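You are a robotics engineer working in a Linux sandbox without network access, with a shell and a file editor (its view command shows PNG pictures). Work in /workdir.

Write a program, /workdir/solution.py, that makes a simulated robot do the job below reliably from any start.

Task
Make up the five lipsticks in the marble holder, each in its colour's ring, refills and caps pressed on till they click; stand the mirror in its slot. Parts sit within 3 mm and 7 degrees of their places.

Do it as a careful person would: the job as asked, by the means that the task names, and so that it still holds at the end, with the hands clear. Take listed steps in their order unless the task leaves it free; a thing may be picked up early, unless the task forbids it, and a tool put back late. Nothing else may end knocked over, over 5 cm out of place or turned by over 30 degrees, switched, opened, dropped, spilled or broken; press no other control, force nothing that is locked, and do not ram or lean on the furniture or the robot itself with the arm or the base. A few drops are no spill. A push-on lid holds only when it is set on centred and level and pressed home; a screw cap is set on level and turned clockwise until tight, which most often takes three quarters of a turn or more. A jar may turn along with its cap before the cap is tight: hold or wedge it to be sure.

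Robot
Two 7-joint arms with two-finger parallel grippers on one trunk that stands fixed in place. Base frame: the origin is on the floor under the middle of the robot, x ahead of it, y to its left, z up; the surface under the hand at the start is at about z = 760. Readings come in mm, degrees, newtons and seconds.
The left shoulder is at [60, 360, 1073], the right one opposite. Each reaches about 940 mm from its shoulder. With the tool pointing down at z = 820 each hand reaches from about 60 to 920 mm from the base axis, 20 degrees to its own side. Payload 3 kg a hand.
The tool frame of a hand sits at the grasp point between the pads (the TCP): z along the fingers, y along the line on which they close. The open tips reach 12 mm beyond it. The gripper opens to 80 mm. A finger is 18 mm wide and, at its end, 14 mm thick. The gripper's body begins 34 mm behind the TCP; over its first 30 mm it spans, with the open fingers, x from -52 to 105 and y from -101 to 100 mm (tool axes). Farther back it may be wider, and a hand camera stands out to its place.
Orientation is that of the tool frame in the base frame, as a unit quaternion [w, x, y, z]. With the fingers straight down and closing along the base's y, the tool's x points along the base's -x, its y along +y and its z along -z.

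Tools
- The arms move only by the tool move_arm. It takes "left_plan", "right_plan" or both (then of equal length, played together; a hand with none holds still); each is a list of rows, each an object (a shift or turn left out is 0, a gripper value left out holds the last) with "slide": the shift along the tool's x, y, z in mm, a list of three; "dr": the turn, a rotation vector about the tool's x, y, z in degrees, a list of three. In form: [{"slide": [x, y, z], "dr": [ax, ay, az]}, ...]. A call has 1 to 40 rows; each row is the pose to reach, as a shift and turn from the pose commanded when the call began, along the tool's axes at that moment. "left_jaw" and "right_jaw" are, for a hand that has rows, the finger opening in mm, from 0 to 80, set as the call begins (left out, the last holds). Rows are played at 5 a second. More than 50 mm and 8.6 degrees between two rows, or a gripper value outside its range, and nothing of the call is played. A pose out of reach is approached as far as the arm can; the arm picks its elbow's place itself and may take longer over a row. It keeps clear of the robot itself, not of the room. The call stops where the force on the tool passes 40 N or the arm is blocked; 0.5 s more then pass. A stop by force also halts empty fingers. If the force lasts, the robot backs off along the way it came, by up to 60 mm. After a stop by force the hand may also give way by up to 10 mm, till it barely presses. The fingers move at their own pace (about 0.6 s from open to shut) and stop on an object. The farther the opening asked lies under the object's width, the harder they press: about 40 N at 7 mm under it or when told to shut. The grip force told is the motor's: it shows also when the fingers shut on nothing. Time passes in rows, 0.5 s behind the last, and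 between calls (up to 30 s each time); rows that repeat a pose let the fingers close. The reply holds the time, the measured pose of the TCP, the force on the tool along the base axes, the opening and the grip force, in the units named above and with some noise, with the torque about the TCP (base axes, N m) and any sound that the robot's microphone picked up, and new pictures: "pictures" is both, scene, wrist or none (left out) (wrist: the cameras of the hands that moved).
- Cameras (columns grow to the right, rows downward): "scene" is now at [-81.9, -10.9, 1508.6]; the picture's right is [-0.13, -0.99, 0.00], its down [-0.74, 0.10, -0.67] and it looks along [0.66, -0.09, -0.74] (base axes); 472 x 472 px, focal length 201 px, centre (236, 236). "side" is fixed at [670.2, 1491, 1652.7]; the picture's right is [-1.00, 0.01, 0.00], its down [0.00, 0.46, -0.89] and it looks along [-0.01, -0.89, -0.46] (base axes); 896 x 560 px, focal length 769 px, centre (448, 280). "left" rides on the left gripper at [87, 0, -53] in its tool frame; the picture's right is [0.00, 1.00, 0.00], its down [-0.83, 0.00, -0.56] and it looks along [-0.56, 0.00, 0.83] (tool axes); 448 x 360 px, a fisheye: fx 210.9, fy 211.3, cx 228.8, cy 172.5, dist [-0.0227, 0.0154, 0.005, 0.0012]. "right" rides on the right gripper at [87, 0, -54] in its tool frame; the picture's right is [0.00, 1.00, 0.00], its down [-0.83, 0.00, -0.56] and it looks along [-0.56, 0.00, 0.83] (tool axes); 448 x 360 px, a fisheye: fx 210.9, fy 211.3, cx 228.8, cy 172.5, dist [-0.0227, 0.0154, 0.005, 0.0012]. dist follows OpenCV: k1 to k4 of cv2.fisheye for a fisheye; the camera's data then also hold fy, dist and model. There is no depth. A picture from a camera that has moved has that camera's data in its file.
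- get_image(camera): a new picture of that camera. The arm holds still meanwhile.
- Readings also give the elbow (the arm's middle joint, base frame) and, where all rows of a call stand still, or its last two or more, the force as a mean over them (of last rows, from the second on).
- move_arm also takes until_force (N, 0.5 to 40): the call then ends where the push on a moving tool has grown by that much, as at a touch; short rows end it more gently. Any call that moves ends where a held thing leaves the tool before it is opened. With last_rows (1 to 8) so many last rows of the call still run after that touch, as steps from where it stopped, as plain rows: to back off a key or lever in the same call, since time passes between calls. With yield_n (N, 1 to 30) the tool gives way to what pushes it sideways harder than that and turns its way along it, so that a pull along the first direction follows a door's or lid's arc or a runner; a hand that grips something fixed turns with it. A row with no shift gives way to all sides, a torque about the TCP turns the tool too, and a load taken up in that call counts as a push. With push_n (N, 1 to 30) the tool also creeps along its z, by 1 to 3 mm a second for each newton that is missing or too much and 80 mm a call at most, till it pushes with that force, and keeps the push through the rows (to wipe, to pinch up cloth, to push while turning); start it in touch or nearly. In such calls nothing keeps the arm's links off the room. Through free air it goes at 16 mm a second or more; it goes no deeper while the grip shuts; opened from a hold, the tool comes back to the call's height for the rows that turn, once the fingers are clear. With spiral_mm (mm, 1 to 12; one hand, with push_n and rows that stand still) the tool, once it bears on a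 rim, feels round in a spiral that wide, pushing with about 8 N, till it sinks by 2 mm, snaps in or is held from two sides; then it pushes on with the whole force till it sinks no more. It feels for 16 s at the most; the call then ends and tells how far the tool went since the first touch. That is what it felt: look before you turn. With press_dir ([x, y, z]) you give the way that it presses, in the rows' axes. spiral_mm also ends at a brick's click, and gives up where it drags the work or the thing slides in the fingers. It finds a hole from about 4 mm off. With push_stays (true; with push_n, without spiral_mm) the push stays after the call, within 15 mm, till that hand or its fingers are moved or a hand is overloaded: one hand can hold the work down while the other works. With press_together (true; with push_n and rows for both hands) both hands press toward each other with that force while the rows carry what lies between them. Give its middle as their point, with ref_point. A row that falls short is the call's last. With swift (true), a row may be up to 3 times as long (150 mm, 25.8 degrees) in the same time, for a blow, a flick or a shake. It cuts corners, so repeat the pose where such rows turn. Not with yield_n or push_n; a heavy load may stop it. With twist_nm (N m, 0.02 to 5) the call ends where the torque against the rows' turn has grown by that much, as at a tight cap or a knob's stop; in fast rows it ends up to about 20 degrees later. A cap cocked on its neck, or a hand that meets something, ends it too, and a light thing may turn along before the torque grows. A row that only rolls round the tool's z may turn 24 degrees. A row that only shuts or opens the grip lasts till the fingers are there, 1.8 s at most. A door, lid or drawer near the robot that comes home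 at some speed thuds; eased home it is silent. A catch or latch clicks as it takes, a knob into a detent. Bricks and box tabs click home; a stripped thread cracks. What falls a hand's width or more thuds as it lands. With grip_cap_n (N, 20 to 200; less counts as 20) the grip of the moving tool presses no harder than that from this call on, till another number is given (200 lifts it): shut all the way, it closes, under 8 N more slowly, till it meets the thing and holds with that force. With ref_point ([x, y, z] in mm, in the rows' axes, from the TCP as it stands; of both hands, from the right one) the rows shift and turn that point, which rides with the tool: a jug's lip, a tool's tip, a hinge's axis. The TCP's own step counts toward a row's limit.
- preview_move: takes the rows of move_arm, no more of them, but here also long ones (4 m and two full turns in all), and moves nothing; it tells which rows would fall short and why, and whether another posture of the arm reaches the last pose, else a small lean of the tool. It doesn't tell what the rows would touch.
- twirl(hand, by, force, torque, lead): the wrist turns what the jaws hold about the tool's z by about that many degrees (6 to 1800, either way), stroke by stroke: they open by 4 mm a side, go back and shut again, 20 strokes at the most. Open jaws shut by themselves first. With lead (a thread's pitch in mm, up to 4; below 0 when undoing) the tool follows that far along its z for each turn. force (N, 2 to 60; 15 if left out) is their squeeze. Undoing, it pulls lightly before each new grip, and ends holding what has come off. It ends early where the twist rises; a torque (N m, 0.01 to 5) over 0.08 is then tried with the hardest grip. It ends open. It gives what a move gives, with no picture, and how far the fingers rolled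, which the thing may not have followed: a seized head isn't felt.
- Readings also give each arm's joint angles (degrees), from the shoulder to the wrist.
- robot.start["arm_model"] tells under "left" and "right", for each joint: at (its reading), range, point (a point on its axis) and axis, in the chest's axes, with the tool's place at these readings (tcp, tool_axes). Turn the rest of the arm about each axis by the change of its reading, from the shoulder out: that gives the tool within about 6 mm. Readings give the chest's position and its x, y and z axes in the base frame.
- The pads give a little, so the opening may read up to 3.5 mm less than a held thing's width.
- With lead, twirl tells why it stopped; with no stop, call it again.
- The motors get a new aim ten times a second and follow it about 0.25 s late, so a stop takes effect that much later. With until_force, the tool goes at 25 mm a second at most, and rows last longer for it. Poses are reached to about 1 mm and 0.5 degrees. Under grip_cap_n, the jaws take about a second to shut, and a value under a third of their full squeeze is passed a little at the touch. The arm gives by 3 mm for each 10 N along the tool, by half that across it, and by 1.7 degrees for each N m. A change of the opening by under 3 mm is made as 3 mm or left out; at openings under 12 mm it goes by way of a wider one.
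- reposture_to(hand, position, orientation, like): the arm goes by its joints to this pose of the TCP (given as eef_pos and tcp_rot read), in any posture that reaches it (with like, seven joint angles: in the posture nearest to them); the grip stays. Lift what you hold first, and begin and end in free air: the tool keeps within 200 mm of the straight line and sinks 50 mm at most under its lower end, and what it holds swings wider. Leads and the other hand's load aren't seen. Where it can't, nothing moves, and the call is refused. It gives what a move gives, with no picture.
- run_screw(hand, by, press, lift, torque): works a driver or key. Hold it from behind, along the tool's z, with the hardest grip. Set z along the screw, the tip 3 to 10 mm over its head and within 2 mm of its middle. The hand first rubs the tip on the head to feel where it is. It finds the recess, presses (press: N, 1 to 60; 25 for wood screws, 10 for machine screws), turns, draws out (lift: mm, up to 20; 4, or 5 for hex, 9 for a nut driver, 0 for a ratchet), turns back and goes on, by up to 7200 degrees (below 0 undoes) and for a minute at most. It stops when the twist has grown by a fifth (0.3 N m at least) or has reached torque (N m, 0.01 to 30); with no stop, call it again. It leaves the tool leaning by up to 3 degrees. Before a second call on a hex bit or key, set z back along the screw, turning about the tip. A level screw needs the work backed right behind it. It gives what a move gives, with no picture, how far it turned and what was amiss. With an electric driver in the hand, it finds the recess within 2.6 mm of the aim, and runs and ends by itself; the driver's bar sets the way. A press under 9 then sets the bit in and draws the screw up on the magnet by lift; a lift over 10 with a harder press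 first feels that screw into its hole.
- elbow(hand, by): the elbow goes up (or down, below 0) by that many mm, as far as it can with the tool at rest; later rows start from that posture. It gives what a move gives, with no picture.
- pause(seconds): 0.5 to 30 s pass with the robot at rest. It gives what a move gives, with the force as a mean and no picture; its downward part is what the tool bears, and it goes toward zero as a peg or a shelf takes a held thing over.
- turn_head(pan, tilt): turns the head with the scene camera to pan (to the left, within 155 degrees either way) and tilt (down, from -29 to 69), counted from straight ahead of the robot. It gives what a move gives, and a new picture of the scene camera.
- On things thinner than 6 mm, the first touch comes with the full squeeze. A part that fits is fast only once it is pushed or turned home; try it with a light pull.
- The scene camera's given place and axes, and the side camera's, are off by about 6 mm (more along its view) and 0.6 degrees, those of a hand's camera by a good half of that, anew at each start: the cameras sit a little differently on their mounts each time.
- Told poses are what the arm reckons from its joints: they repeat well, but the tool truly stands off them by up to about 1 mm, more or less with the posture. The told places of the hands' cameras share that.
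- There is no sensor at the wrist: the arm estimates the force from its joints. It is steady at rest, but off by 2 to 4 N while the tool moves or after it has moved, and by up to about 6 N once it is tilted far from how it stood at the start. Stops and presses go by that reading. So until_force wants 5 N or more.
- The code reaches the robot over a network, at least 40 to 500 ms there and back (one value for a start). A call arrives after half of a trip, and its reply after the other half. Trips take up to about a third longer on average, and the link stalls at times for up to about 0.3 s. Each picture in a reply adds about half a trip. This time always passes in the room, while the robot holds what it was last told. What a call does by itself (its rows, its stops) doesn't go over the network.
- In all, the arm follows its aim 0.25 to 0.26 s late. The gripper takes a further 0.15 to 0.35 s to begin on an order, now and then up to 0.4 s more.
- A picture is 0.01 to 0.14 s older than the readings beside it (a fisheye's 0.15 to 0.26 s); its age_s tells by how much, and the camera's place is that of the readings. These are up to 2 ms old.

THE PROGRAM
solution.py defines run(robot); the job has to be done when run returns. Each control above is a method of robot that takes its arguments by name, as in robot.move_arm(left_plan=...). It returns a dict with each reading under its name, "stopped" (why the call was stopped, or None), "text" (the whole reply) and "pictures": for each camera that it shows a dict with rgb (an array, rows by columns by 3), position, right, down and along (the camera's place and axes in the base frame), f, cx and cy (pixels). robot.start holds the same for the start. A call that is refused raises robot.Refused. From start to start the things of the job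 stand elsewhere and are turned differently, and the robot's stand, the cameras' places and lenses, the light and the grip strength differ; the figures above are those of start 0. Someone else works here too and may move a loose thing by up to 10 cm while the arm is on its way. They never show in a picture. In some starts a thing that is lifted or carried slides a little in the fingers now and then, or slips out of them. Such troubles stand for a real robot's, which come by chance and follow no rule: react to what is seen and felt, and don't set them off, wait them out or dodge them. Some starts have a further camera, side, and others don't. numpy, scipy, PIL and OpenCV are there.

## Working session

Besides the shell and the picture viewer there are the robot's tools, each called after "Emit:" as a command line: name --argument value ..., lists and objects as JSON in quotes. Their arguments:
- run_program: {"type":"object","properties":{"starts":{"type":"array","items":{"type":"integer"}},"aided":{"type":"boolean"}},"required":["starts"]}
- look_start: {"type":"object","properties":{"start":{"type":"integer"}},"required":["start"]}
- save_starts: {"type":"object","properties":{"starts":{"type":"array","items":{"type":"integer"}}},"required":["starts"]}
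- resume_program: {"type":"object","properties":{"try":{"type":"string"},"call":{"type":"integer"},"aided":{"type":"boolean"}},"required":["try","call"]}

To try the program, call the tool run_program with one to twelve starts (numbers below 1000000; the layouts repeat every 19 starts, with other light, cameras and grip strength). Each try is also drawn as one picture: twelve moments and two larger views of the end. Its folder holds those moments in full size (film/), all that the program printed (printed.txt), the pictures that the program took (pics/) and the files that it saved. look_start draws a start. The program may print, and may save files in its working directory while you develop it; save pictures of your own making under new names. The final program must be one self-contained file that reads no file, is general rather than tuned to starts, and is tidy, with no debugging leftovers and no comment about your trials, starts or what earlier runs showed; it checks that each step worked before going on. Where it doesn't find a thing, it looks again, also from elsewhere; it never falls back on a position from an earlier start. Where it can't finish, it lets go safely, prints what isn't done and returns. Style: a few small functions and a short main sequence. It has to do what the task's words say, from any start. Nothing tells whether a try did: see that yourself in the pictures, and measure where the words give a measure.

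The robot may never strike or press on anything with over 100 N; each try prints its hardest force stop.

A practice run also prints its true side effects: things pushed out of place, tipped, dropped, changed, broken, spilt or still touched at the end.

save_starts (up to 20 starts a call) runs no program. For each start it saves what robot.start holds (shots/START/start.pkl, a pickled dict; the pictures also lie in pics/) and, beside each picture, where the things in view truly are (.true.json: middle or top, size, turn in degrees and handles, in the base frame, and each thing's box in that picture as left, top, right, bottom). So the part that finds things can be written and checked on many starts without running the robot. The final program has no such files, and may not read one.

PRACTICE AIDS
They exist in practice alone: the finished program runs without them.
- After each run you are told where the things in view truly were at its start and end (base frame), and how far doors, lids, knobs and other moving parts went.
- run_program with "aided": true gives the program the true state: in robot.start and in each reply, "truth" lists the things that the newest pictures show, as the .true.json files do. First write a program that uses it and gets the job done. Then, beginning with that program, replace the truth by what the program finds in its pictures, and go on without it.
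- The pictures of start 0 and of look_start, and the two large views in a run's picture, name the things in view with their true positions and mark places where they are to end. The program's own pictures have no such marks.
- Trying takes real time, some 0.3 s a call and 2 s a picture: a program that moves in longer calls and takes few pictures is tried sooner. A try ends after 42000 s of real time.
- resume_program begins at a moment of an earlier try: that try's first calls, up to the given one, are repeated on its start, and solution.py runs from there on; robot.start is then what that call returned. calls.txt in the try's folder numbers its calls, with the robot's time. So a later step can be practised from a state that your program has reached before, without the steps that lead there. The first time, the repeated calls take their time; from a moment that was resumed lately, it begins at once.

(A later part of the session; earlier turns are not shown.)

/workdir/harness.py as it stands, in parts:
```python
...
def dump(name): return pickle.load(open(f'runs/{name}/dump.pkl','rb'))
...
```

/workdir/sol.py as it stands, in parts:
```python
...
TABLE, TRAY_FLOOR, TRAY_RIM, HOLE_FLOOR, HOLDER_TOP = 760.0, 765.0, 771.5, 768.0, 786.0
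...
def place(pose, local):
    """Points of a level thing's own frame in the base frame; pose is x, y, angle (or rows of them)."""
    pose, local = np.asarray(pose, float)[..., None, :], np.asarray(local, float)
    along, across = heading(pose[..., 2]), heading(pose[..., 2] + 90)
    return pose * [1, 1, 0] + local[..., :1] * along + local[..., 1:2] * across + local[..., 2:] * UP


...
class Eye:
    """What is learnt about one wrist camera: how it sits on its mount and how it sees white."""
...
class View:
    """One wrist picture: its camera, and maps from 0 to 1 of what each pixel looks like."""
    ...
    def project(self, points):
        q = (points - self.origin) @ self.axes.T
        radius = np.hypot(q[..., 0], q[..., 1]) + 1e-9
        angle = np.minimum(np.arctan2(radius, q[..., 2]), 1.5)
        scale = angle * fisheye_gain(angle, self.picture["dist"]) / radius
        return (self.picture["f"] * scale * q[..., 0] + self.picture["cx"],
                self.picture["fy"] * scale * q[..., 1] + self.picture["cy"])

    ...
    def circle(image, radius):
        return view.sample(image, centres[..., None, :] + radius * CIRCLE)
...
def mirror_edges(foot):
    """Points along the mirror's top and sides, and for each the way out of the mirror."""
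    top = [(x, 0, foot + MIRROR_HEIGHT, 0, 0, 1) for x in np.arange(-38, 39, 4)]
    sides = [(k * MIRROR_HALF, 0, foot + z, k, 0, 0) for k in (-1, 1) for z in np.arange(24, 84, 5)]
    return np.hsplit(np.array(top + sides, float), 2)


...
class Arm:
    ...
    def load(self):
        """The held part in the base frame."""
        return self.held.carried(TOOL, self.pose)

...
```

```bash
cd /workdir && awk '/== mirror/{f=1} f' runs/023_start39/log.txt | cut -c1-200 | tail -n +121 | grep -v "^    " | head -130; ls runs/023_start39/film
```

```text
  #900  t2173.1 l 1 [513.4, 351.6, 1080.2] F [0.0, 0.2, -0.1] w 37.7 0.0 q [  8 -17  -6 135  -2  61 -87] 
  #901  t2174.1 r 2 [561.8, 23.9, 919.4] F [0.9, 1.7, 0.1] w 4.9 27.9 q [ 50  25 -13 108   7  48 -56] 
  #902  t2174.9 r 1 [561.6, 23.7, 949.8] F [0.2, 0.9, -0.4] w 4.9 27.6 q [ 50  22 -14 107   6  52 -55] 
  #903  t2177.3 r 9 [547.0, -270.5, 949.5] F [-0.7, 1.6, -0.8] w 4.9 27.9 q [ 33   1 -23 137   1  42 -80] 
  #904  t2179.5 r 8 [541.7, -269.4, 883.2] F [-0.1, 1.4, 1.7] w 4.9 28.5 q [ 37  10 -25 139   8  32 -84] 
  #905  t2183.9 r 19 [543.2, -270.6, 853.7] F [0.9, -1.1, 3.7] w 4.9 28.1 q [ 35  14 -23 139  12  28 -88] {'until_force': 7} stopped in row 19 (right hand): touch's line, as far along as the tool got
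  #906  t2184.9 r 4 [542.2, -270.1, 853.9] F [0.0, -0.5, 1.5] w 4.9 28.7 q [ 35  14 -23 139  12  28 -88] {'until_force': 7} stopped in row 2 (right hand): touch's line, as far along as the tool got
hang [-5.9  -0.11 16.9 ]
  #907  t2185.9 r 2 [541.4, -270.3, 860.0] F [0.9, 1.0, 0.3] w 4.9 27.8 q [ 35  13 -23 139  11  29 -87] 
  #908  t2186.9 r 2 [549.2, -270.6, 873.3] F [-0.2, 1.1, 0.9] w 4.9 27.8 q [ 35  12 -24 138   9  32 -85] 
  #909  t2187.7 r 1 [547.9, -270.9, 867.6] F [0.2, 0.2, 1.4] w 4.9 27.9 q [ 35  13 -24 138  10  30 -86] 
  #910  t2188.5 r 1 [547.7, -271.4, 859.6] F [-0.3, 0.0, 1.0] w 4.9 27.7 q [ 34  14 -23 138  11  29 -88] 
  #911  t2191.8 r 24 [548.3, -270.1, 844.2] F [1.2, 1.4, 2.0] w 4.9 28.1 q [ 33  16 -21 138  13  28 -89] {'until_force': 7} stopped in row 14 (right hand): touch's line, as far along as the tool got
tap [-0.98 -0.2   8.3 ] [1.2 1.4 2. ] 4.9 [1.08 0.   0.  ]
  #912  t2193.8 r 5 [548.4, -271.0, 843.6] F [-0.7, 0.9, 1.3] w 10.0 0.1 q [ 33  16 -21 138  13  27 -89] {'right_jaw': 9.0}
  #913  t2195.8 r 7 [548.4, -271.0, 843.6] F [-0.8, 0.9, 1.2] w 10.0 0.1 q [ 33  16 -21 138  13  27 -89] 
  #914  t2198.4 r 10 [548.4, -271.4, 873.9] F [0.1, -0.3, 0.6] w 10.0 0.1 q [ 34  12 -23 138   9  31 -86] 
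  #915  t2199.6 r 3 [548.1, -271.4, 919.9] F [1.7, -0.2, 1.0] w 10.0 0.1 q [ 35   5 -24 138   4  38 -82] 
  #916  t2201.2 r 5 [513.9, -308.4, 1079.6] F [-0.3, 0.7, 1.0] w 10.0 0.0 q [ 31 -17 -23 135  -8  62 -77] 
  #917  t2204.7 l 14 [501.2, 24.4, 920.6] F [0.5, 0.5, -1.0] w 80.1 0.1 q [ 22  14  16 126  -5  41  39] pic199 {'left_jaw': 80.0}
holder [529.95  23.03 268.89] [-1.73 -0.73  0.44] 0.86
  #918  t2207.8 l 12 [514.9, 352.3, 1079.9] F [-0.8, -0.7, -1.3] w 80.1 0.2 q [  6 -16  -5 135  -2  61 -88] 
  #919  t2211.2 r 14 [501.6, 24.5, 920.0] F [0.9, -0.7, 0.9] w 80.1 0.0 q [ 48  18  -7 119   3  44  40] pic200 {'right_jaw': 80.0}
holder [530.98  23.   268.88] [ 1.03 -0.03 -0.01] 0.84
  #920  t2214.3 r 12 [514.4, -309.1, 1078.8] F [-0.1, 0.9, 1.3] w 80.1 0.1 q [ 32 -18 -25 135  -8  61 -78] 
  #921  t2215.1 l 1 [514.8, 351.9, 1080.2] F [0.6, 0.8, -1.2] w 80.1 0.1 q [  6 -16  -5 135  -2  61 -88] {'left_jaw': 80.0}
  #922  t2218.1 l 12 [586.7, 171.0, 984.8] F [-0.9, 0.9, -0.4] w 80.1 0.0 q [  18    8    2  122    0   50 -143] pic201 
  #923  t2220.4 l 8 [586.0, 352.1, 1043.8] F [0.6, 0.0, -1.0] w 80.1 0.1 q [   7   -2   -7  125    0   57 -162] pic202 
  #924  t2223.4 l 12 [547.2, 291.7, 1005.2] F [0.7, 0.6, -0.6] w 80.1 0.0 q [  8  -5   0 135   0  50 -75] pic203 
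  #925  t2226.9 l 14 [597.4, 272.0, 984.5] F [0.1, -0.2, 0.2] w 80.1 0.1 q [  9   6   0 125   0  50  16] pic204 
  #926  t2229.1 l 8 [596.5, 451.8, 1074.7] F [0.3, 0.2, -0.4] w 80.1 0.1 q [ -1  -1  -9 119   0  62  -2] pic205 
  #927  t2231.2 l 7 [486.6, 351.4, 1044.8] F [0.0, 0.2, -0.5] w 80.1 0.0 q [  3 -19  -2 143  -1  56   9] pic206 
  #928  t2233.4 l 8 [486.4, 171.0, 984.9] F [1.1, 0.6, 0.1] w 80.1 0.0 q [ 12  -7  12 140   2  47  29] pic207 
  #929  t2235.5 l 7 [527.1, 22.4, 994.6] F [0.0, 0.8, -1.9] w 80.1 0.0 q [ 19  10  18 118  -4  52  45] pic208 
  #930  t2236.6 l 2 [527.1, 22.1, 1039.7] F [0.6, 0.0, -0.3] w 80.1 0.0 q [ 19   7  18 115  -2  58  44] 
  #931  t2239.8 l 13 [513.3, 352.1, 1080.4] F [1.0, -0.6, -0.3] w 80.1 0.0 q [  8 -17  -7 135  -2  61 -87] 
tray [514.17 344.89   0.46] 0.81
mirror [691.42 568.08  96.09] 0.05
  #932  t2246.6 r 1 [514.2, -309.0, 1078.9] F [-0.2, -1.3, 1.0] w 80.1 0.1 q [ 32 -18 -24 135  -8  61 -77] {'right_jaw': 80.0}
  #933  t2249.5 r 12 [607.9, -110.1, 988.3] F [0.1, -0.1, 1.1] w 80.1 0.1 q [  40   15  -17  112    5   54 -142] pic209 
  #934  t2251.8 r 8 [609.1, -289.8, 1049.4] F [0.6, 1.0, 0.7] w 80.1 0.1 q [  30    2  -23  119    1   58 -157] pic210 
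  #935  t2255.1 r 13 [569.0, -229.7, 1009.4] F [-0.4, 0.0, 1.8] w 80.1 0.1 q [ 33   0 -18 128   0  52 -69] pic211 
  #936  t2258.5 r 14 [618.9, -210.0, 988.8] F [-0.9, 0.5, 1.3] w 80.1 0.1 q [ 40  12 -26 118   7  52  17] pic212 
  #937  t2260.8 r 8 [617.8, -390.8, 1078.7] F [0.9, -0.1, 1.0] w 80.1 0.2 q [ 30   2 -34 116   1  63   3] pic213 
  #938  t2262.8 r 7 [509.2, -289.9, 1048.8] F [0.0, -0.3, 0.9] w 80.1 0.1 q [ 37 -16 -27 138  -9  57  22] pic214 
  #939  t2265.1 r 8 [508.8, -110.2, 988.5] F [-0.7, -0.8, 1.9] w 80.1 0.1 q [ 45   0 -16 131   0  48  36] pic215 
  #940  t2267.1 r 7 [548.1, 39.9, 998.9] F [-0.3, 0.2, -0.3] w 80.1 0.0 q [ 52  19 -13 105   5  57  43] pic216 
  #941  t2268.2 r 2 [548.4, 38.6, 1040.2] F [0.1, -0.2, 1.4] w 80.1 0.0 q [ 51  16 -13 102   4  62  43] 
  #942  t2271.4 r 13 [515.0, -307.7, 1079.4] F [-0.1, 1.0, 1.1] w 80.1 0.0 q [ 38 -18 -30 134 -10  62 -76] 
tray [ 492.99 -269.88   -0.08] 0.61
mirror [ 549.08 -269.67   91.56] 0.35
== mirror
snapshot 29
  #943  t2280.4 r 12 [550.0, -270.0, 920.0] F [0.6, 1.4, 0.8] w 80.1 0.1 q [ 35   6 -24 137   3  38  -3] pic217 {'right_jaw': 80.0}
  #944  t2283.6 r 13 [548.8, -270.3, 920.0] F [0.5, 0.1, 1.9] w 80.1 0.2 q [ 28   5 -18 138   3  37 -83] pic218 {'right_jaw': 80.0}
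mirror [ 548.36 -269.     90.35] [-0.72  0.67 -1.21] 0.54
  #945  t2285.2 r 2 [547.8, -269.0, 908.7] F [0.7, -0.2, 0.6] w 19.7 0.1 q [ 28   7 -17 138   3  36 -82] {'right_jaw': 20.0}
  #946  t2287.9 r 10 [548.5, -268.4, 859.4] F [-0.6, 0.3, 1.9] w 19.7 0.0 q [ 31  14 -19 138   9  30 -86] {'until_force': 7}
  #947  t2290.2 r 9 [548.9, -268.5, 837.4] F [0.1, 0.7, 1.9] w 19.7 0.1 q [ 30  17 -18 138  11  27 -88] {'until_force': 7}
  #948  t2292.2 r 5 [548.8, -268.5, 837.3] F [0.0, 1.1, 1.7] w 4.9 28.2 q [ 30  17 -18 138  11  27 -88] {'right_jaw': 0.0}
  #949  t2294.2 r 7 [549.2, -268.9, 862.0] F [-0.2, 0.6, -0.2] w 4.9 27.9 q [ 30  13 -19 138   8  30 -86] 
  #950  t2295.4 r 3 [548.3, -269.1, 949.6] F [0.6, 1.3, -0.4] w 4.9 28.2 q [ 31   2 -20 136   0  42 -80] 
  #951  t2298.7 r 13 [562.2, 22.8, 952.2] F [0.6, -0.9, -0.7] w 4.9 27.4 q [ 51  22 -15 108   8  51  23] pic219 
  #952  t2301.7 r 12 [561.8, 21.9, 949.6] F [0.4, 0.5, 0.3] w 4.9 27.9 q [ 42  22  -4 108   2  50 -53] pic220 
holder [531.2   23.62 268.8 ] [ 0.22  0.62 -0.09] 0.91
  #953  t2304.1 r 8 [568.4, 22.6, 886.2] F [-0.6, -0.1, 0.1] w 4.9 28.1 q [ 40  28  -4 108   2  44 -53] 
  #954  t2308.2 r 19 [568.8, 22.6, 858.3] F [-0.4, 0.6, 1.5] w 4.9 27.9 q [ 40  31  -3 108   2  42 -53] {'until_force': 7} stopped in row 18 (right hand): touch's line, as far along as the tool got
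  #955  t2309.5 r 5 [568.6, 22.7, 858.3] F [-0.1, 0.3, 1.3] w 4.9 27.8 q [ 40  31  -3 108   2  42 -53] {'until_force': 7} stopped in row 4 (right hand): touch's line, as far along as the tool got
hang [ 6.91 -0.28 18.3 ]
  #956  t2310.5 r 2 [568.3, 22.4, 864.0] F [0.3, -0.2, -0.1] w 4.9 27.7 q [ 40  31  -3 108   2  42 -53] 
  #957  t2311.5 r 2 [561.6, 22.8, 878.5] F [0.3, -0.3, 0.6] w 4.9 27.9 q [ 40  28  -3 109   2  42 -53] 
  #958  t2312.3 r 1 [561.8, 21.4, 871.5] F [-0.3, 1.0, 1.7] w 4.9 28.1 q [ 40  29  -3 109   2  42 -53] 
  #959  t2313.1 r 1 [561.1, 22.2, 864.4] F [0.5, 0.1, 1.4] w 4.9 28.3 q [ 40  30  -3 110   2  41 -53] 
  #960  t2317.2 r 24 [561.6, 23.0, 844.6] F [-0.8, 0.0, 0.0] w 4.9 28.3 q [ 40  32  -3 109   2  39 -52] {'until_force': 7} stopped in row 17 (right hand): touch's line, as far along as the tool got
tap [-1.1   0.09  4.3 ] [-0.8  0.   0. ] 4.9 [1.08 0.   0.  ]
  #961  t2319.2 r 5 [561.0, 21.9, 844.6] F [0.0, -0.4, -0.2] w 10.0 0.0 q [ 40  32  -3 109   2  39 -52] {'right_jaw': 9.0}
  #962  t2321.2 r 7 [560.9, 21.9, 844.6] F [-0.1, -0.1, 0.1] w 10.0 0.1 q [ 40  32  -3 109   2  39 -52] 
  #963  t2323.8 r 10 [561.6, 21.8, 874.8] F [-0.2, 0.0, 1.5] w 10.0 0.1 q [ 40  29  -3 109   2  42 -52] 
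  #964  t2325.0 r 3 [561.2, 22.0, 919.9] F [0.6, -0.3, 0.8] w 10.0 0.2 q [ 40  24  -2 109   1  47 -52] 
  #965  t2328.0 r 12 [561.8, 22.6, 919.6] F [0.3, 0.4, 2.0] w 79.9 0.0 q [ 52  25 -15 108   9  48  23] pic221 {'right_jaw': 80.0}
  #966  t2331.1 r 12 [562.2, 22.8, 920.3] F [-0.1, 0.6, 1.5] w 79.9 0.0 q [ 38  24  -1 108   1  47 -52] pic222 {'right_jaw': 80.0}
holder [531.05  23.59 268.99] [-0.15 -0.03  0.2 ] 0.89
  #967  t2334.2 r 12 [561.5, 23.3, 919.9] F [-0.1, 0.5, 1.5] w 79.9 0.0 q [ 51  25 -14 108   8  48  23] pic223 {'right_jaw': 80.0}
  #968  t2337.2 r 12 [561.1, 22.7, 920.3] F [0.1, 1.8, 1.4] w 79.9 0.0 q [ 40  24  -2 108   1  47 -52] pic224 {'right_jaw': 80.0}
mirror [561.79  24.56 269.02] [0.25 1.51 0.03] 0.48
  #969  t2338.2 l 1 [513.8, 352.3, 1080.3] F [0.7, -0.3, -0.3] w 80.1 0.1 q [  8 -17  -7 135  -2  61 -88] 
  #970  t2338.9 r 1 [561.1, 22.8, 920.2] F [0.1, 1.7, 1.4] w 79.9 0.1 q [ 40  24  -2 108   1  47 -52] 
  #971  t2341.8 r 11 [513.2, -307.8, 1078.5] F [0.8, -0.3, 0.6] w 79.9 0.1 q [ 22 -17 -15 135  -4  61 -80] 
cpu 596.58
00_0s.png
01_56s.png
02_118s.png
03_215s.png
04_337s.png
05_522s.png
06_764s.png
07_973s.png
08_1243s.png
09_1612s.png
10_1983s.png
11_2342s.png
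```

View /workdir/runs/023_start39/film.png

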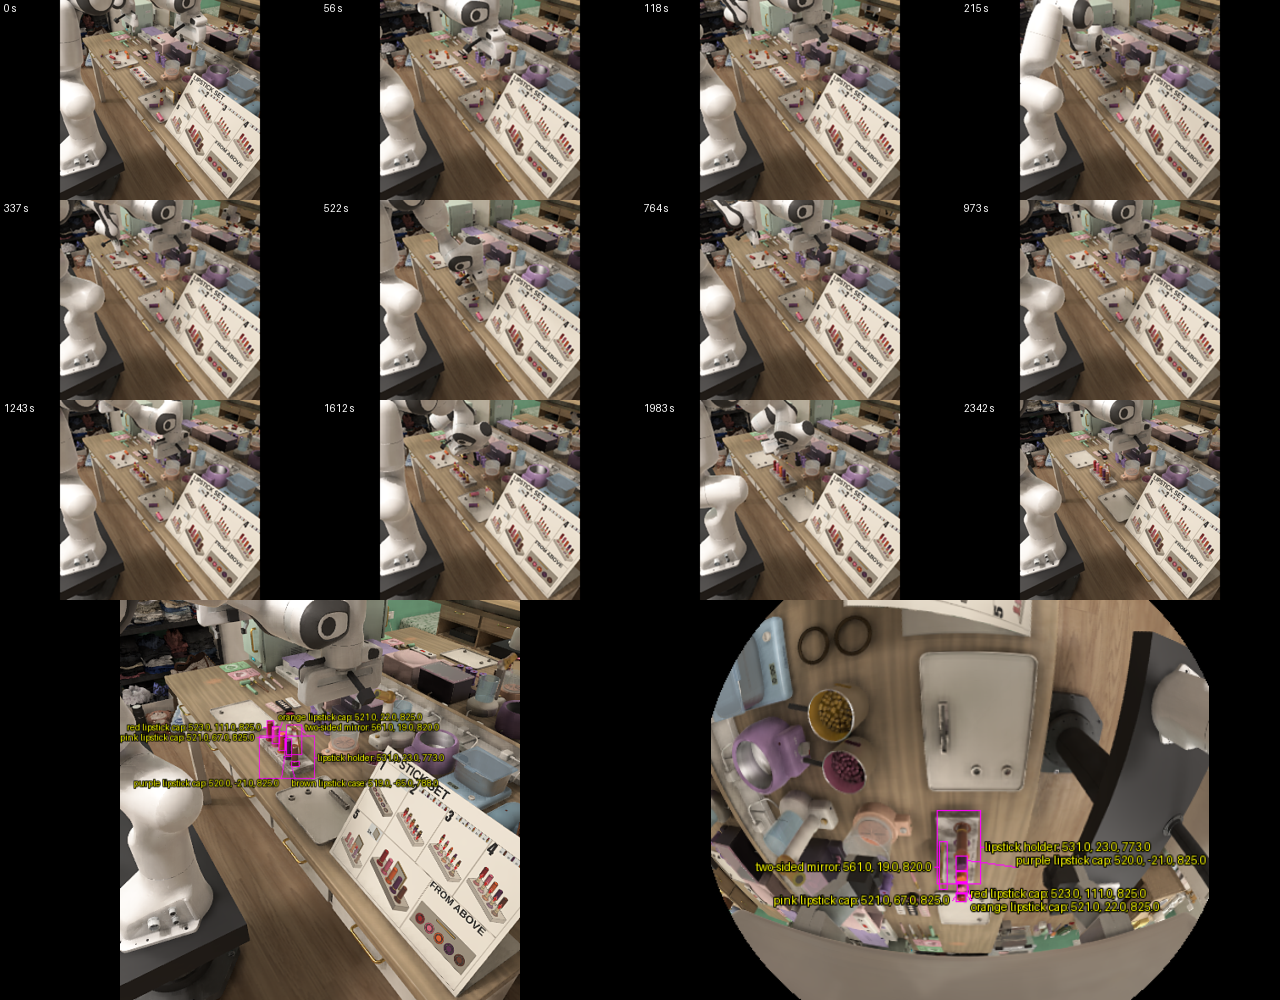

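```bash
cd /workdir && cat > t_pics.py <<'E'
import sys,pickle,numpy as np,cv2
d=pickle.load(open(f'runs/{sys.argv[1]}/dump.pkl','rb'))
ims=[]
for i in map(int,sys.argv[2:]):
    im=np.ascontiguousarray(d['pics'][i]['rgb'][:,:,::-1]); cv2.putText(im,str(i),(5,20),0,.7,(0,255,255),2); ims.append(im)
while len(ims)%3: ims.append(0*ims[0])
cv2.imwrite('v/a.png',np.vstack([np.hstack(ims[i:i+3]) for i in range(0,len(ims),3)]))
E
python3 t_pics.py 023_start39 195 196 197 198 219 220 222 223 224
```

```text
(no output)
```

View /workdir/v/a.png

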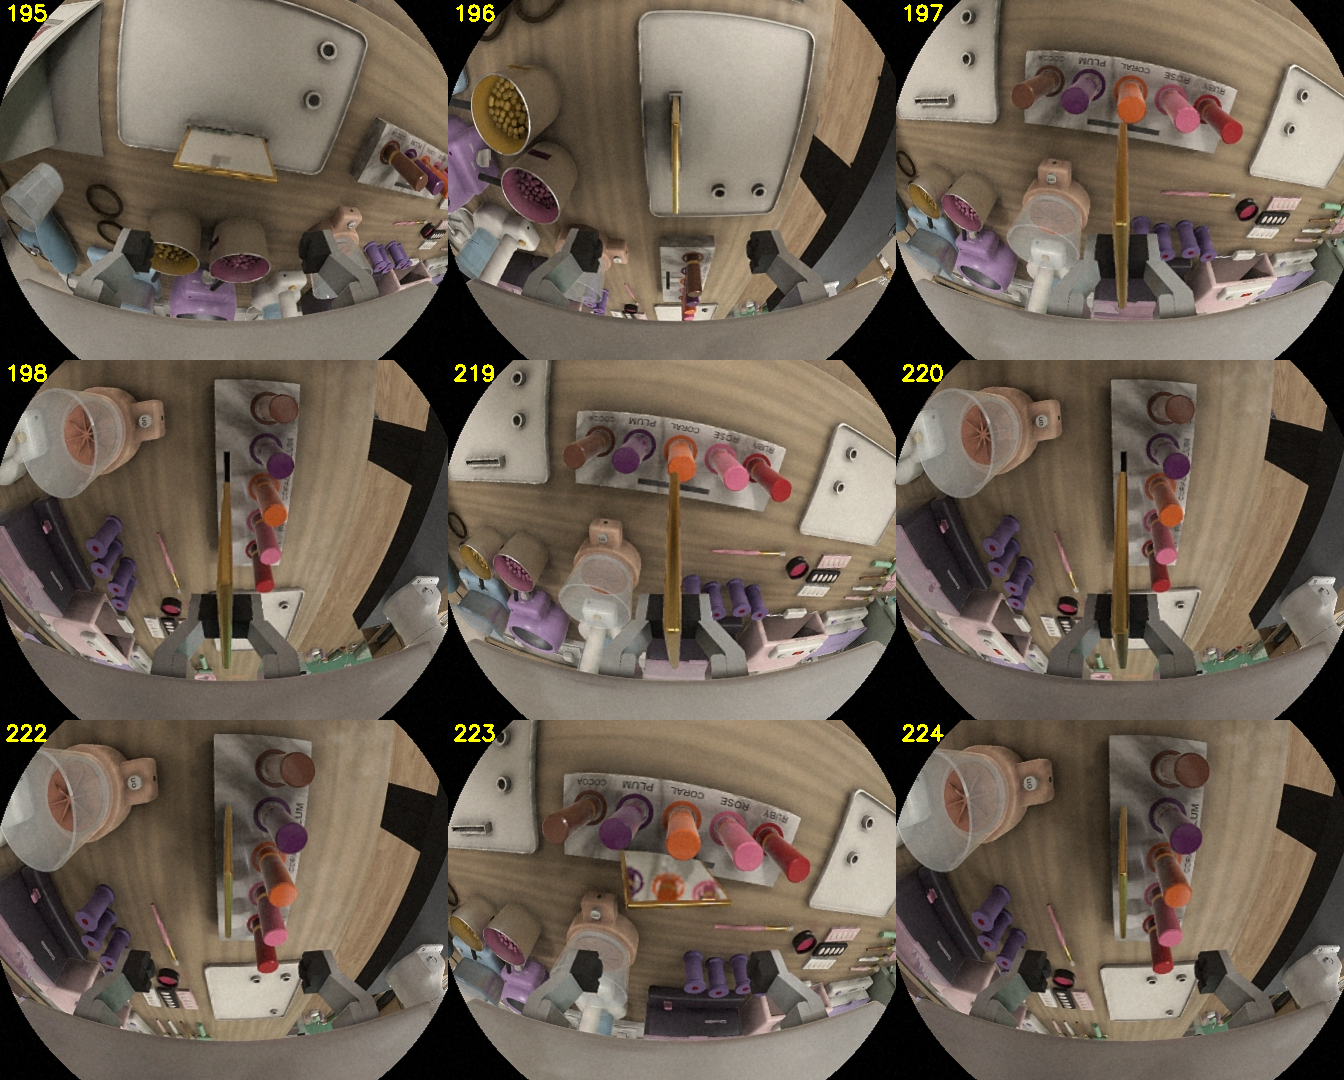

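```bash
cd /workdir && ls runs/023_start39; cat runs/023_start39/printed.txt | head; grep -n "^mirror" runs/023_start*/log.txt | cut -c1-140; ls runs | tail -40
```

```text
calls.txt
dump.pkl
film
film.png
log.txt
pics
printed.txt
solution.py
Trouble: there is no room for the fingers at the orange refill.
Trouble: it doesn't go in.
The five lipsticks are made up and the mirror stands in its slot.
runs/023_start39/log.txt:25:mirror [694.46 553.71  98.19] 0.07
runs/023_start39/log.txt:56:mirror [ 548.16 -274.25   90.46] 0.45
runs/023_start39/log.txt:503:mirror [337.04 393.21  89.78] 0.06
runs/023_start39/log.txt:616:mirror [253.7  468.04  93.73] 0.08
runs/023_start39/log.txt:725:mirror [702.52 526.48  93.34] 0.08
runs/023_start39/log.txt:741:mirror [ 548.08 -269.97   90.56] 0.41
runs/023_start39/log.txt:775:mirror [ 547.97 -269.71   90.37] 0.41
runs/023_start39/log.txt:837:mirror [ 548.25 -270.08   90.4 ] 0.41
runs/023_start39/log.txt:1173:mirror [ 548.1  -269.99   89.6 ] [-0.15  0.08 -0.79] 0.62
runs/023_start39/log.txt:1326:mirror [691.42 568.08  96.09] 0.05
runs/023_start39/log.txt:1340:mirror [ 549.08 -269.67   91.56] 0.35
runs/023_start39/log.txt:1345:mirror [ 548.36 -269.     90.35] [-0.72  0.67 -1.21] 0.54
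runs/023_start39/log.txt:1374:mirror [561.79  24.56 269.02] [0.25 1.51 0.03] 0.48
runs/023_start40/log.txt:25:mirror [686.81 518.84  91.11] 0.06
runs/023_start40/log.txt:56:mirror [ 567.95 -331.08   90.01] 0.38
runs/023_start40/log.txt:900:mirror [ 560.5  -343.08   90.23] [ -7.46 -12.     0.23] 0.43
runs/023_start40/log.txt:1053:mirror [367.12  91.37  91.13] 0.09
runs/023_start40/log.txt:1066:mirror [ 560.73 -356.16   89.06] 0.39
runs/023_start40/log.txt:1071:mirror [ 560.99 -354.64   89.97] [0.25 1.52 0.91] 0.58
runs/023_start40/log.txt:1100:mirror [499.13  15.77 163.39] [ 0.63 -0.89 -0.43] 0.53
runs/023_start41/log.txt:128:mirror [362.39 411.98  89.14] 0.14
runs/023_start41/log.txt:158:mirror [ 568.22 -430.29   89.64] 0.3
runs/023_start41/log.txt:695:mirror [ 568.16 -430.43   89.53] 0.33
runs/023_start41/log.txt:1025:mirror [ 568.56 -429.79   90.37] [0.4  0.64 0.85] 0.41
runs/023_start41/log.txt:1054:mirror [ 452.89 -147.47  110.14] [-0.54 -0.48 -0.68] 0.53
runs/023_start46/log.txt:25:mirror [646.48 398.89  90.1 ] 0.05
runs/023_start46/log.txt:55:mirror [ 529.05 -413.92   89.94] 0.22
runs/023_start46/log.txt:219:mirror [250.65 401.53  92.88] 0.06
runs/023_start46/log.txt:239:mirror [ 538.55 -425.94   89.03] 0.29
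runs/023_start46/log.txt:597:mirror [ 539.2  -425.36   89.73] 0.35
runs/023_start46/log.txt:1011:mirror [ 539.28 -424.89   88.44] [ 0.08  0.47 -1.29] 0.55
runs/023_start46/log.txt:1040:mirror [456.62 -93.47  97.42] [-0.04 -0.2  -0.38] 0.55
runs/023_start50/log.txt:26:mirror [407.75  58.21  89.16] 0.14
runs/023_start50/log.txt:57:mirror [ 624.43 -316.91   95.58] 0.48
runs/023_start50/log.txt:517:mirror [403.93 495.98  86.27] 0.15
runs/023_start50/log.txt:746:mirror [401.14 501.5   84.29] 0.09
runs/023_start50/log.txt:761:mirror [ 624.57 -317.01   95.04] 0.44
runs/023_start50/log.txt:950:mirror [ 624.62 -317.     95.37] 0.46
runs/023_start50/log.txt:1004:mirror [407.87 488.52  87.93] 0.16
runs/023_start50/log.txt:1018:mirror [ 624.45 -316.88   95.  ] 0.47
runs/023_start50/log.txt:1075:mirror [ 624.88 -316.74   94.94] [ 0.43  0.13 -0.06] 0.63
runs/023_start50/log.txt:1104:mirror [544.71 -18.83 301.26] [ 0.2  -0.29 -0.15] 0.51
runs/023_start52/log.txt:25:mirror [363.41 572.49  89.43] 0.17
runs/023_start52/log.txt:55:mirror [ 566.7  -281.53   89.68] 0.43
runs/023_start52/log.txt:168:mirror [360.9  127.6   90.99] 0.12
runs/023_start52/log.txt:188:mirror [ 566.86 -281.39   89.78] 0.43
runs/023_start52/log.txt:233:mirror [322.82 415.4   89.58] 0.07
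runs/023_start52/log.txt:253:mirror [ 567.03 -281.67   89.64] 0.44
runs/023_start52/log.txt:333:mirror [364.41 115.56  90.63] 0.14
runs/023_start52/log.txt:352:mirror [ 566.9  -281.92   89.86] 0.43
runs/023_start52/log.txt:399:mirror [361.92 116.62  90.16] 0.13
runs/023_start52/log.txt:419:mirror [ 566.96 -281.66   89.94] 0.43
runs/023_start52/log.txt:467:mirror [688.99 561.4   93.85] 0.06
runs/023_start52/log.txt:486:mirror [ 566.79 -282.08   89.29] 0.44
runs/023_start52/log.txt:530:mirror [360.04 134.25  90.4 ] 0.14
runs/023_start52/log.txt:549:mirror [ 567.01 -281.85   89.86] 0.43
runs/023_start52/log.txt:596:mirror [368.46 110.03  90.16] 0.11
runs/023_start52/log.txt:615:mirror [ 566.98 -281.79   89.57] 0.45
runs/023_start52/log.txt:731:mirror [364.03 126.11  89.48] 0.16
runs/023_start52/log.txt:750:mirror [ 566.96 -282.05   89.97] 0.43
runs/023_start52/log.txt:796:mirror [363.16 135.26  89.95] 0.14
runs/023_start52/log.txt:815:mirror [ 566.92 -281.35   89.7 ] 0.44
runs/023_start52/log.txt:1257:mirror [ 567.52 -280.58   90.27] [0.6  0.77 0.56] 0.64
runs/023_start52/log.txt:1286:mirror [450.67  64.08  83.44] [ 0.35 -0.69  0.32] 0.55
runs/023_start70/log.txt:25:mirror [638.65 538.62  30.05] 0.08
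runs/023_start70/log.txt:55:mirror [ 503.38 -303.04   84.91] 0.34
runs/023_start70/log.txt:101:mirror [314.81 103.2   90.82] 0.13
runs/023_start70/log.txt:123:mirror [ 503.08 -303.08   84.36] 0.36
runs/023_start70/log.txt:504:mirror [576.59 671.75   1.37] 0.05
runs/023_start70/log.txt:548:mirror [639.58 525.66  93.02] 0.05
runs/023_start70/log.txt:665:mirror [ 503.1  -302.89   84.81] 0.33
runs/023_start70/log.txt:754:mirror [638.17 526.49  92.81] 0.05
runs/023_start70/log.txt:789:mirror [315.15 100.59  90.04] 0.15
runs/023_start70/log.txt:1129:mirror [ 503.82 -302.09   84.88] [0.72 0.8  0.07] 0.6
runs/023_start70/log.txt:1158:mirror [455.61  96.   349.36] [ 1.3  -0.05  0.67] 0.46
016_start15
016_start2
016_start6
016_start9
017_start6
018_start6
019_start1
019_start15
019_start18
019_start2
019_start6
019_start9
020_start19
020_start22
020_start23
020_start24
020_start26
020_start27
020_start29
020_start30
020_start31
020_start32
020_start33
020_start34
021_start30
021_start33
022_start35
022_start36
022_start38
022_start42
022_start43
022_start49
022_start51
023_start39
023_start40
023_start41
023_start46
023_start50
023_start52
023_start70
```

```bash
cd /workdir && cat t_over.py; cat truth.py | head -40; ls shots | head -30; ls data | head
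```

```text
import glob,re,numpy as np
nums=lambda s:[np.array(x.split(),float) for x in re.findall(r'\[([^\]]*)\]',s)]
for f in sorted(glob.glob('runs/*/log.txt')):
    L=open(f).read().split('\n')
    for k,l in enumerate(L):
        if l.startswith('==') and 'pushed' in l and nums(l):
            w=l.split(); name=f'{w[1]} {w[2]}'; st=nums(l)[0]; c=None; out=[]
            for m in L[k+1:]:
                if m.startswith('=='): break
                if m.startswith('sight'): c,a=nums(m)[:2]
                if m.startswith('grasp'): row=nums(m)[0]
                if m.startswith('    '+name) and c is not None: out.append(nums(m)[:2])
            if out:
                e,b=min(out,key=lambda o:np.linalg.norm(o[0]-c-st)); u=st/np.linalg.norm(st)
                print(f[5:-8],name,'slide' if abs(u@a)>.5 else 'roll','plan %.0f got %.0f aside %.0f turned %.0f'%(np.linalg.norm(st)-row[4],(e-c)@u,np.cross(u,e-c)[2],np.degrees(np.arccos(min(abs(a@b),1)))),'h',row[3])
import json,glob,sys
def things(s):
    d={}
    for f in sorted(glob.glob(f'shots/{s}/pics/*.true.json')):
        for t in json.load(open(f))['things']:
            d[t['name']]=t
    return d
if __name__=='__main__':
  for s in map(int,sys.argv[1:]):
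    d=things(s)
    print('---',s,len(d))
    for n in sorted(d,key=lambda n:(n.split()[-1],n)):
        t=d[n]; print('  ',n.ljust(26),t['centre'],t['size'],t['yaw'],t['tilt'],t['foot_top_z'],{k:v for k,v in t.items() if k not in('name','centre','size','yaw','tilt','foot_top_z','box')})
0
1
10
11
12
13
14
15
16
17
18
2
3
4
5
6
7
8
9
0.pkl
1.pkl
10.pkl
11.pkl
12.pkl
13.pkl
14.pkl
15.pkl
16.pkl
17.pkl
```

```bash
cd /workdir && cat > t_mir.py <<'E'
import sys,pickle,numpy as np,cv2
from sol import *
def load(run):
    d=pickle.load(open(f'runs/{run}/dump.pkl','rb')); eyes={}
    for s in ('left','right'):
        eyes[s]=Eye(); eyes[s].mount,eyes[s].white=d['state'][s]
    return d,eyes
def view(d,eyes,i):
    p=d['pics'][i]; return View(p,eyes[p['side']],p['opening'])
def crop(v,pts,Z=4,size=(440,400)):
    x,y=v.project(pts); im=cv2.resize(np.ascontiguousarray(v.picture['rgb'][:,:,::-1]),None,fx=Z,fy=Z,interpolation=cv2.INTER_CUBIC)
    for a,b in zip(x,y): cv2.circle(im,(int((a+.5)*Z),int((b+.5)*Z)),1,(255,255,0),-1)
    cx,cy=int((x.max()+x.min())/2*Z),int((y.max()+y.min())/2*Z); im=cv2.copyMakeBorder(im,400,400,400,400,0)
    return im[400+cy-size[1]//2:400+cy+size[1]//2,400+cx-size[0]//2:400+cx+size[0]//2]
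if __name__=='__main__':
    d,eyes=load(sys.argv[1]); ims=[]
    for n in d['state']['notes']:
        if n['tag']=='mirror':
            foot=HOLE_FLOOR if abs(n['mirror'][1])<200 else TRAY_FLOOR
            for i in (n['pic']-1,n['pic']): ims.append(crop(view(d,eyes,i),place(n['mirror'],mirror_edges(foot)[0]),3 if i==n['pic'] else 4))
    while len(ims)%3: ims.append(0*ims[0])
    cv2.imwrite('v/a.png',np.vstack([np.hstack(ims[i:i+3]) for i in range(0,len(ims),3)]))
E
python3 t_mir.py 023_start39; grep -n "^tray" runs/023_start39/log.txt runs/023_start40/log.txt runs/023_start46/log.txt
```

```text
runs/023_start39/log.txt:24:tray [512.23 339.44  -0.2 ] 0.73
runs/023_start39/log.txt:55:tray [ 492.29 -274.02   -0.07] 0.6
runs/023_start39/log.txt:502:tray [512.31 339.42  -0.12] 0.75
runs/023_start39/log.txt:615:tray [512.15 340.33  -0.24] 0.76
runs/023_start39/log.txt:724:tray [514.3  344.98   0.31] 0.75
runs/023_start39/log.txt:740:tray [ 492.32 -269.36   -0.11] 0.59
runs/023_start39/log.txt:774:tray [ 492.36 -269.44    0.07] 0.62
runs/023_start39/log.txt:836:tray [ 492.57 -269.78    0.07] 0.63
runs/023_start39/log.txt:1325:tray [514.17 344.89   0.46] 0.81
runs/023_start39/log.txt:1339:tray [ 492.99 -269.88   -0.08] 0.61
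runs/023_start40/log.txt:24:tray [525.65 316.64  -2.84] 0.76
runs/023_start40/log.txt:55:tray [ 512.28 -329.94    0.05] 0.63
runs/023_start40/log.txt:1052:tray [526.03 316.46  -2.77] 0.75
runs/023_start40/log.txt:1065:tray [ 504.46 -353.78   -0.2 ] 0.53
runs/023_start46/log.txt:24:tray [437.16 186.59  -0.28] 0.55
runs/023_start46/log.txt:54:tray [ 473.83 -422.32   -1.48] 0.67
runs/023_start46/log.txt:218:tray [437.12 183.87  -0.18] 0.6
runs/023_start46/log.txt:238:tray [ 473.74 -422.19   -1.52] 0.66
runs/023_start46/log.txt:596:tray [ 473.54 -422.19   -1.65] 0.65
```

View /workdir/v/a.png

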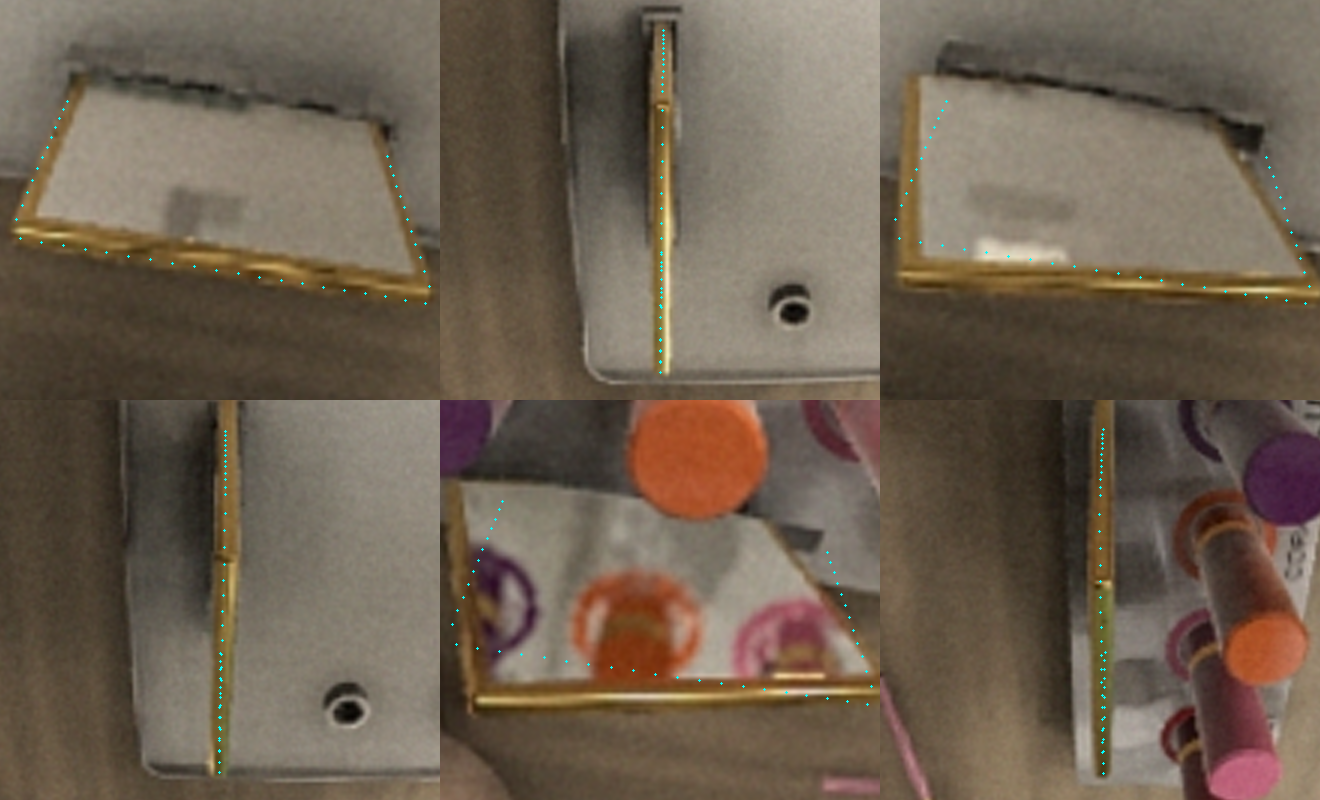

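```bash
cd /workdir && awk '/^== /{n++} n>=1' runs/023_start52/log.txt | grep -v "^    \|option" | awk '/== purple case/{f=1} f' | cut -c1-190 | head -75
```

```text
== purple case in right -0.72 None
snapshot 2
  #82  t206.9 l 11 [461.2, 396.9, 1079.2] F [0.1, -1.6, -0.8] w 80.1 0.0 q [ -26  -27   19  144   10   63 -104] 
  #83  t209.2 r 8 [563.8, -142.3, 919.8] F [-1.1, 0.2, -0.8] w 80.1 0.1 q [-29  20  53 126 -24  44   2] 
  #84  t210.3 r 3 [563.5, -142.3, 900.3] F [-0.4, 0.0, -1.5] w 80.1 0.0 q [-28  24  52 126 -28  43   4] pic36 {'right_jaw': 80.0}
  #85  t212.9 r 10 [563.9, -143.6, 900.0] F [-1.1, -0.6, -0.7] w 80.1 0.1 q [-40  33  65 125 -41  48 -68] 
  #86  t214.1 r 3 [562.5, -142.3, 876.5] F [-0.2, -1.6, -0.4] w 80.1 0.0 q [-37  35  61 125 -44  45 -66] pic37 {'right_jaw': 80.0}
sight purple case [ 564.09 -142.02  780.5 ] [0. 0. 1.] moved [0.64 0.58 0.  ] q 0.42 0.23 0.26 0.24
grasp [298.79  -0.02  32.04  -0.22   0.     5.19] -0.72 [ 564.2  -142.21  792.04] 118.79 [-0.01  0.02] 32.38
  #87 preview_move tNone  every row is in reach
  #88  t217.2 r 3 [564.6, -141.9, 864.3] F [-1.6, -1.0, 0.1] w 32.5 0.1 q [-35  36  59 125 -46  44 -65] {'right_jaw': 32.38229311530676}
  #89  t219.9 r 11 [564.3, -142.5, 814.4] F [-0.8, -0.2, -1.0] w 32.5 0.0 q [-30  41  52 123 -52  41 -61] {'until_force': 7}
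  #90  t222.3 r 9 [564.8, -142.2, 792.3] F [-1.0, -1.2, 0.0] w 32.5 0.1 q [-28  44  49 122 -54  40 -60] {'until_force': 7}
  #91  t224.2 r 5 [564.8, -142.3, 792.2] F [-0.6, -1.1, -0.4] w 0.0 29.5 q [-28  44  49 122 -55  40 -59] {'right_jaw': 0.0}
  #92  t226.2 r 5 [564.8, -142.3, 792.2] F [-0.6, -1.0, -0.5] w 31.8 0.1 q [-28  44  49 122 -55  40 -59] {'right_jaw': 32.38229311530676}
  #93  t227.3 r 3 [564.9, -142.6, 813.6] F [-1.0, -1.1, -1.2] w 31.8 0.1 q [-30  41  51 123 -52  41 -61] 
  #94  t229.1 r 6 [564.1, -143.1, 920.7] F [-0.7, -0.8, -1.3] w 31.8 0.1 q [-42  31  67 125 -39  50 -69] 
TROUBLE the fingers missed the purple case
  #95  t229.8 l 1 [461.5, 397.3, 1079.3] F [-0.7, 0.8, 0.0] w 80.1 0.0 q [ -26  -27   19  144   10   63 -103] 
  #96  t230.6 r 1 [564.0, -142.8, 920.4] F [-0.9, -0.6, -1.3] w 31.8 0.0 q [-42  31  67 125 -39  50 -69] 
  #97  t232.8 r 8 [463.4, -301.2, 1079.3] F [-1.2, 0.2, -1.6] w 31.8 0.1 q [-112   42  128  141  -34   72  -54] 
  #98 reposture_to t237.8 r 0 [461.7, -300.0, 1120.3] F [-0.5, -1.3, -0.2] w 31.8 0.1 q [  9 -27   0 139   0  68 -81] {'hand': 'right', 'position': [np.float64(462.0), np.float64(-300.0), np
  #99  t241.0 l 13 [450.0, 66.2, 920.3] F [0.1, -1.5, 1.0] w 80.1 0.1 q [-32  10  68 139 -15  39  41] pic38 {'left_jaw': 80.0}
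holder [480.69  63.08  83.35] [-0.29 -0.19  0.02] 0.93
  #100  t243.9 l 11 [462.0, 396.1, 1079.6] F [-0.2, -0.5, 1.0] w 80.1 0.0 q [ -25  -27   18  144    9   62 -103] 
  #101  t247.5 r 15 [448.9, 68.0, 921.1] F [-0.7, -0.3, -1.8] w 80.1 0.1 q [ 22  18  26 121 -11  43  62] pic39 {'right_jaw': 80.0}
holder [480.48  61.22  83.22] [-0.21 -1.87 -0.13] 0.93
  #102  t250.7 r 13 [462.8, -300.7, 1080.3] F [-0.9, 1.1, -2.1] w 80.1 0.0 q [  7 -25   1 143   0  62 -82] 
  #103  t251.4 l 1 [461.9, 396.2, 1079.5] F [-1.7, 1.0, 1.8] w 80.1 0.1 q [ -25  -27   18  144    9   62 -103] {'left_jaw': 80.0}
  #104  t254.8 l 14 [532.8, 197.9, 992.6] F [-2.3, 1.2, 0.0] w 80.1 0.3 q [  -6   -2   25  134    2   49 -162] pic40 
  #105  t257.0 l 8 [532.4, 379.6, 1052.3] F [-0.8, 0.5, -0.7] w 80.1 0.1 q [ -14  -12   11  134    3   57 -184] pic41 
  #106  t260.0 l 12 [493.0, 318.5, 1012.0] F [2.3, 0.7, 0.4] w 80.1 0.1 q [ -20  -17   26  144    9   51 -101] pic42 
  #107  t263.4 l 14 [541.9, 298.1, 992.6] F [-2.7, -0.4, 1.5] w 80.1 0.1 q [-32  -6  39 136   5  48  -6] pic43 
  #108  t265.6 l 8 [541.9, 478.1, 1081.8] F [-1.2, -0.9, -0.7] w 80.1 0.1 q [-42 -10  27 127   5  62 -28] pic44 
  #109  t267.6 l 7 [433.0, 378.1, 1052.1] F [0.8, 0.5, -1.1] w 80.1 0.0 q [-33 -34  28 151  18  61 -27] pic45 
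  #110  t269.8 l 8 [433.5, 198.2, 991.9] F [0.5, -0.5, -0.7] w 80.1 0.0 q [-24 -26  48 150  25  51  -5] pic46 
  #111  t271.8 l 7 [473.7, 48.7, 1002.5] F [0.1, -1.2, 0.2] w 80.1 0.0 q [-37  -1  74 130   2  51  27] pic47 
  #112  t272.8 l 2 [474.2, 49.3, 1039.8] F [0.0, 0.4, -0.5] w 80.1 0.0 q [-37 -10  72 127  12  57  19] 
  #113  t275.6 l 11 [462.4, 396.2, 1080.6] F [-1.2, -2.3, -0.3] w 80.1 0.0 q [ -23  -27   17  143    9   63 -103] 
tray [524.17 346.85  -1.49] 0.73
mirror [360.9  127.6   90.99] 0.12
  #114  t288.3 r 1 [463.4, -300.5, 1081.1] F [-0.8, 0.6, -1.6] w 80.1 0.2 q [  7 -25   1 143   0  62 -82] {'right_jaw': 80.0}
  #115  t291.3 r 12 [525.0, -64.0, 992.2] F [-0.2, -0.6, -1.0] w 80.1 0.1 q [  24    6    9  124    0   51 -135] pic48 
  #116  t293.5 r 8 [524.9, -245.5, 1052.4] F [-0.1, -0.7, -1.1] w 80.1 0.0 q [  15  -11   -1  134    0   57 -154] pic49 
  #117  t296.7 r 13 [485.4, -184.0, 1011.7] F [-0.9, -0.8, -1.3] w 80.1 0.1 q [ 12 -11  11 140   2  51 -67] pic50 
  #118  t300.1 r 14 [536.0, -165.6, 992.6] F [-0.8, 0.0, -0.4] w 80.1 0.1 q [  7   0  15 131   0  49  24] pic51 
  #119  t302.3 r 8 [535.1, -345.1, 1081.5] F [-0.2, 0.2, -1.3] w 80.1 0.1 q [ -1 -13   3 131   1  61   3] pic52 
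  #120  t304.3 r 7 [425.3, -244.8, 1052.4] F [-0.9, -1.0, 0.0] w 80.1 0.1 q [  4 -29  13 150   8  58  13] pic53 
  #121  t306.5 r 8 [425.6, -63.7, 992.0] F [-1.0, -1.1, -1.2] w 80.1 0.1 q [  9  -8  30 139   5  48  37] pic54 
  #122  t308.5 r 7 [464.7, 84.2, 1001.9] F [-0.7, -1.2, -1.0] w 80.1 0.1 q [ 17  15  33 112 -10  56  57] pic55 
  #123  t309.4 r 2 [464.1, 83.9, 1039.6] F [-1.2, 0.9, -0.9] w 80.1 0.1 q [ 16  12  34 110  -8  60  55] 
  #124  t312.4 r 12 [463.6, -299.8, 1078.6] F [-0.6, -0.2, -0.8] w 80.1 0.0 q [  5 -25   3 143   2  61 -84] 
tray [ 511.69 -281.03   -0.18] 0.59
mirror [ 566.86 -281.39   89.78] 0.43
== purple case in right -0.74 None
snapshot 3
  #125  t329.4 r 15 [649.5, -116.0, 979.6] F [-1.1, -0.7, -1.4] w 80.1 0.1 q [ 11  21  13 104  -6  55  39] pic56 {'right_jaw': 80.0}
  #126  t332.3 r 11 [649.0, -114.8, 980.2] F [-0.7, -0.7, -0.8] w 80.1 0.2 q [  1  22  24 104 -11  56 -38] 
  #127  t333.8 r 5 [648.9, -113.1, 876.8] F [-1.2, -0.4, -0.9] w 80.1 0.1 q [  4  32  21 107 -16  45 -35] pic57 {'right_jaw': 80.0}
sight purple case [ 649.68 -113.94  780.5 ] [0. 0. 1.] moved [0.79 0.78 0.  ] q 0.64 0.19 0.62 0.34
grasp [246.94   0.72  32.15   0.05  -0.     5.42] -0.72 [ 649.7  -113.89  792.15] 66.94 [-0.28 -0.66] 32.85
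  #128 preview_move tNone  every row is in reach
  #129  t336.4 r 3 [649.7, -113.6, 863.4] F [-0.6, -0.1, -1.4] w 32.5 0.0 q [  4  33  20 106 -16  44 -34] {'right_jaw': 32.84943986676295}
  #130  t339.0 r 10 [649.8, -114.2, 815.5] F [0.0, -1.1, 1.0] w 32.5 0.1 q [  4  38  20 106 -20  40 -32] {'until_force': 7}
  #131  t340.2 r 10 [650.7, -113.9, 815.3] F [-0.9, -2.8, 1.4] w 32.5 0.0 q [  4  39  20 106 -20  40 -32] {'until_force': 7} stopped in row 3 (right hand): touch's line, as far along as the 
  #132  t341.3 r 10 [650.7, -114.0, 815.5] F [0.1, -0.8, -0.2] w 32.5 0.0 q [  4  39  20 105 -20  40 -32] {'until_force': 7} stopped in row 3 (right hand): touch's line, as far along as the 
  #133  t342.3 r 2 [649.6, -114.1, 823.7] F [-1.1, -0.9, -1.2] w 32.5 0.1 q [  4  38  20 106 -19  41 -32] 
  #134  t343.8 r 5 [649.8, -114.5, 919.1] F [-0.9, -0.6, -1.8] w 32.5 0.0 q [  1  28  23 106 -14  50 -35] 
TROUBLE the fingers met something
  #135  t344.6 l 1 [462.4, 396.2, 1080.6] F [-0.3, -0.9, -2.3] w 80.1 0.1 q [ -23  -27   17  143    8   63 -102] 
  #136  t345.3 r 1 [649.6, -114.0, 920.7] F [-1.7, -0.8, -1.9] w 32.5 0.1 q [  1  28  23 106 -14  50 -35] 
  #137  t347.7 r 9 [460.9, -299.1, 1079.5] F [-0.8, 0.5, -1.0] w 32.5 0.0 q [ -9 -26  16 143   8  62 -88] 
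  #138  t350.9 l 13 [450.6, 64.5, 919.8] F [-0.7, -0.9, 0.5] w 80.1 0.0 q [-30  10  66 138 -15  38  41] pic58 {'left_jaw': 80.0}
holder [480.74  63.04  83.37] [0.27 1.82 0.15] 0.93
  #139  t353.7 l 11 [461.0, 396.0, 1080.5] F [-0.4, -0.3, 1.1] w 80.1 0.0 q [ -24  -27   18  144    9   62 -103] 
```

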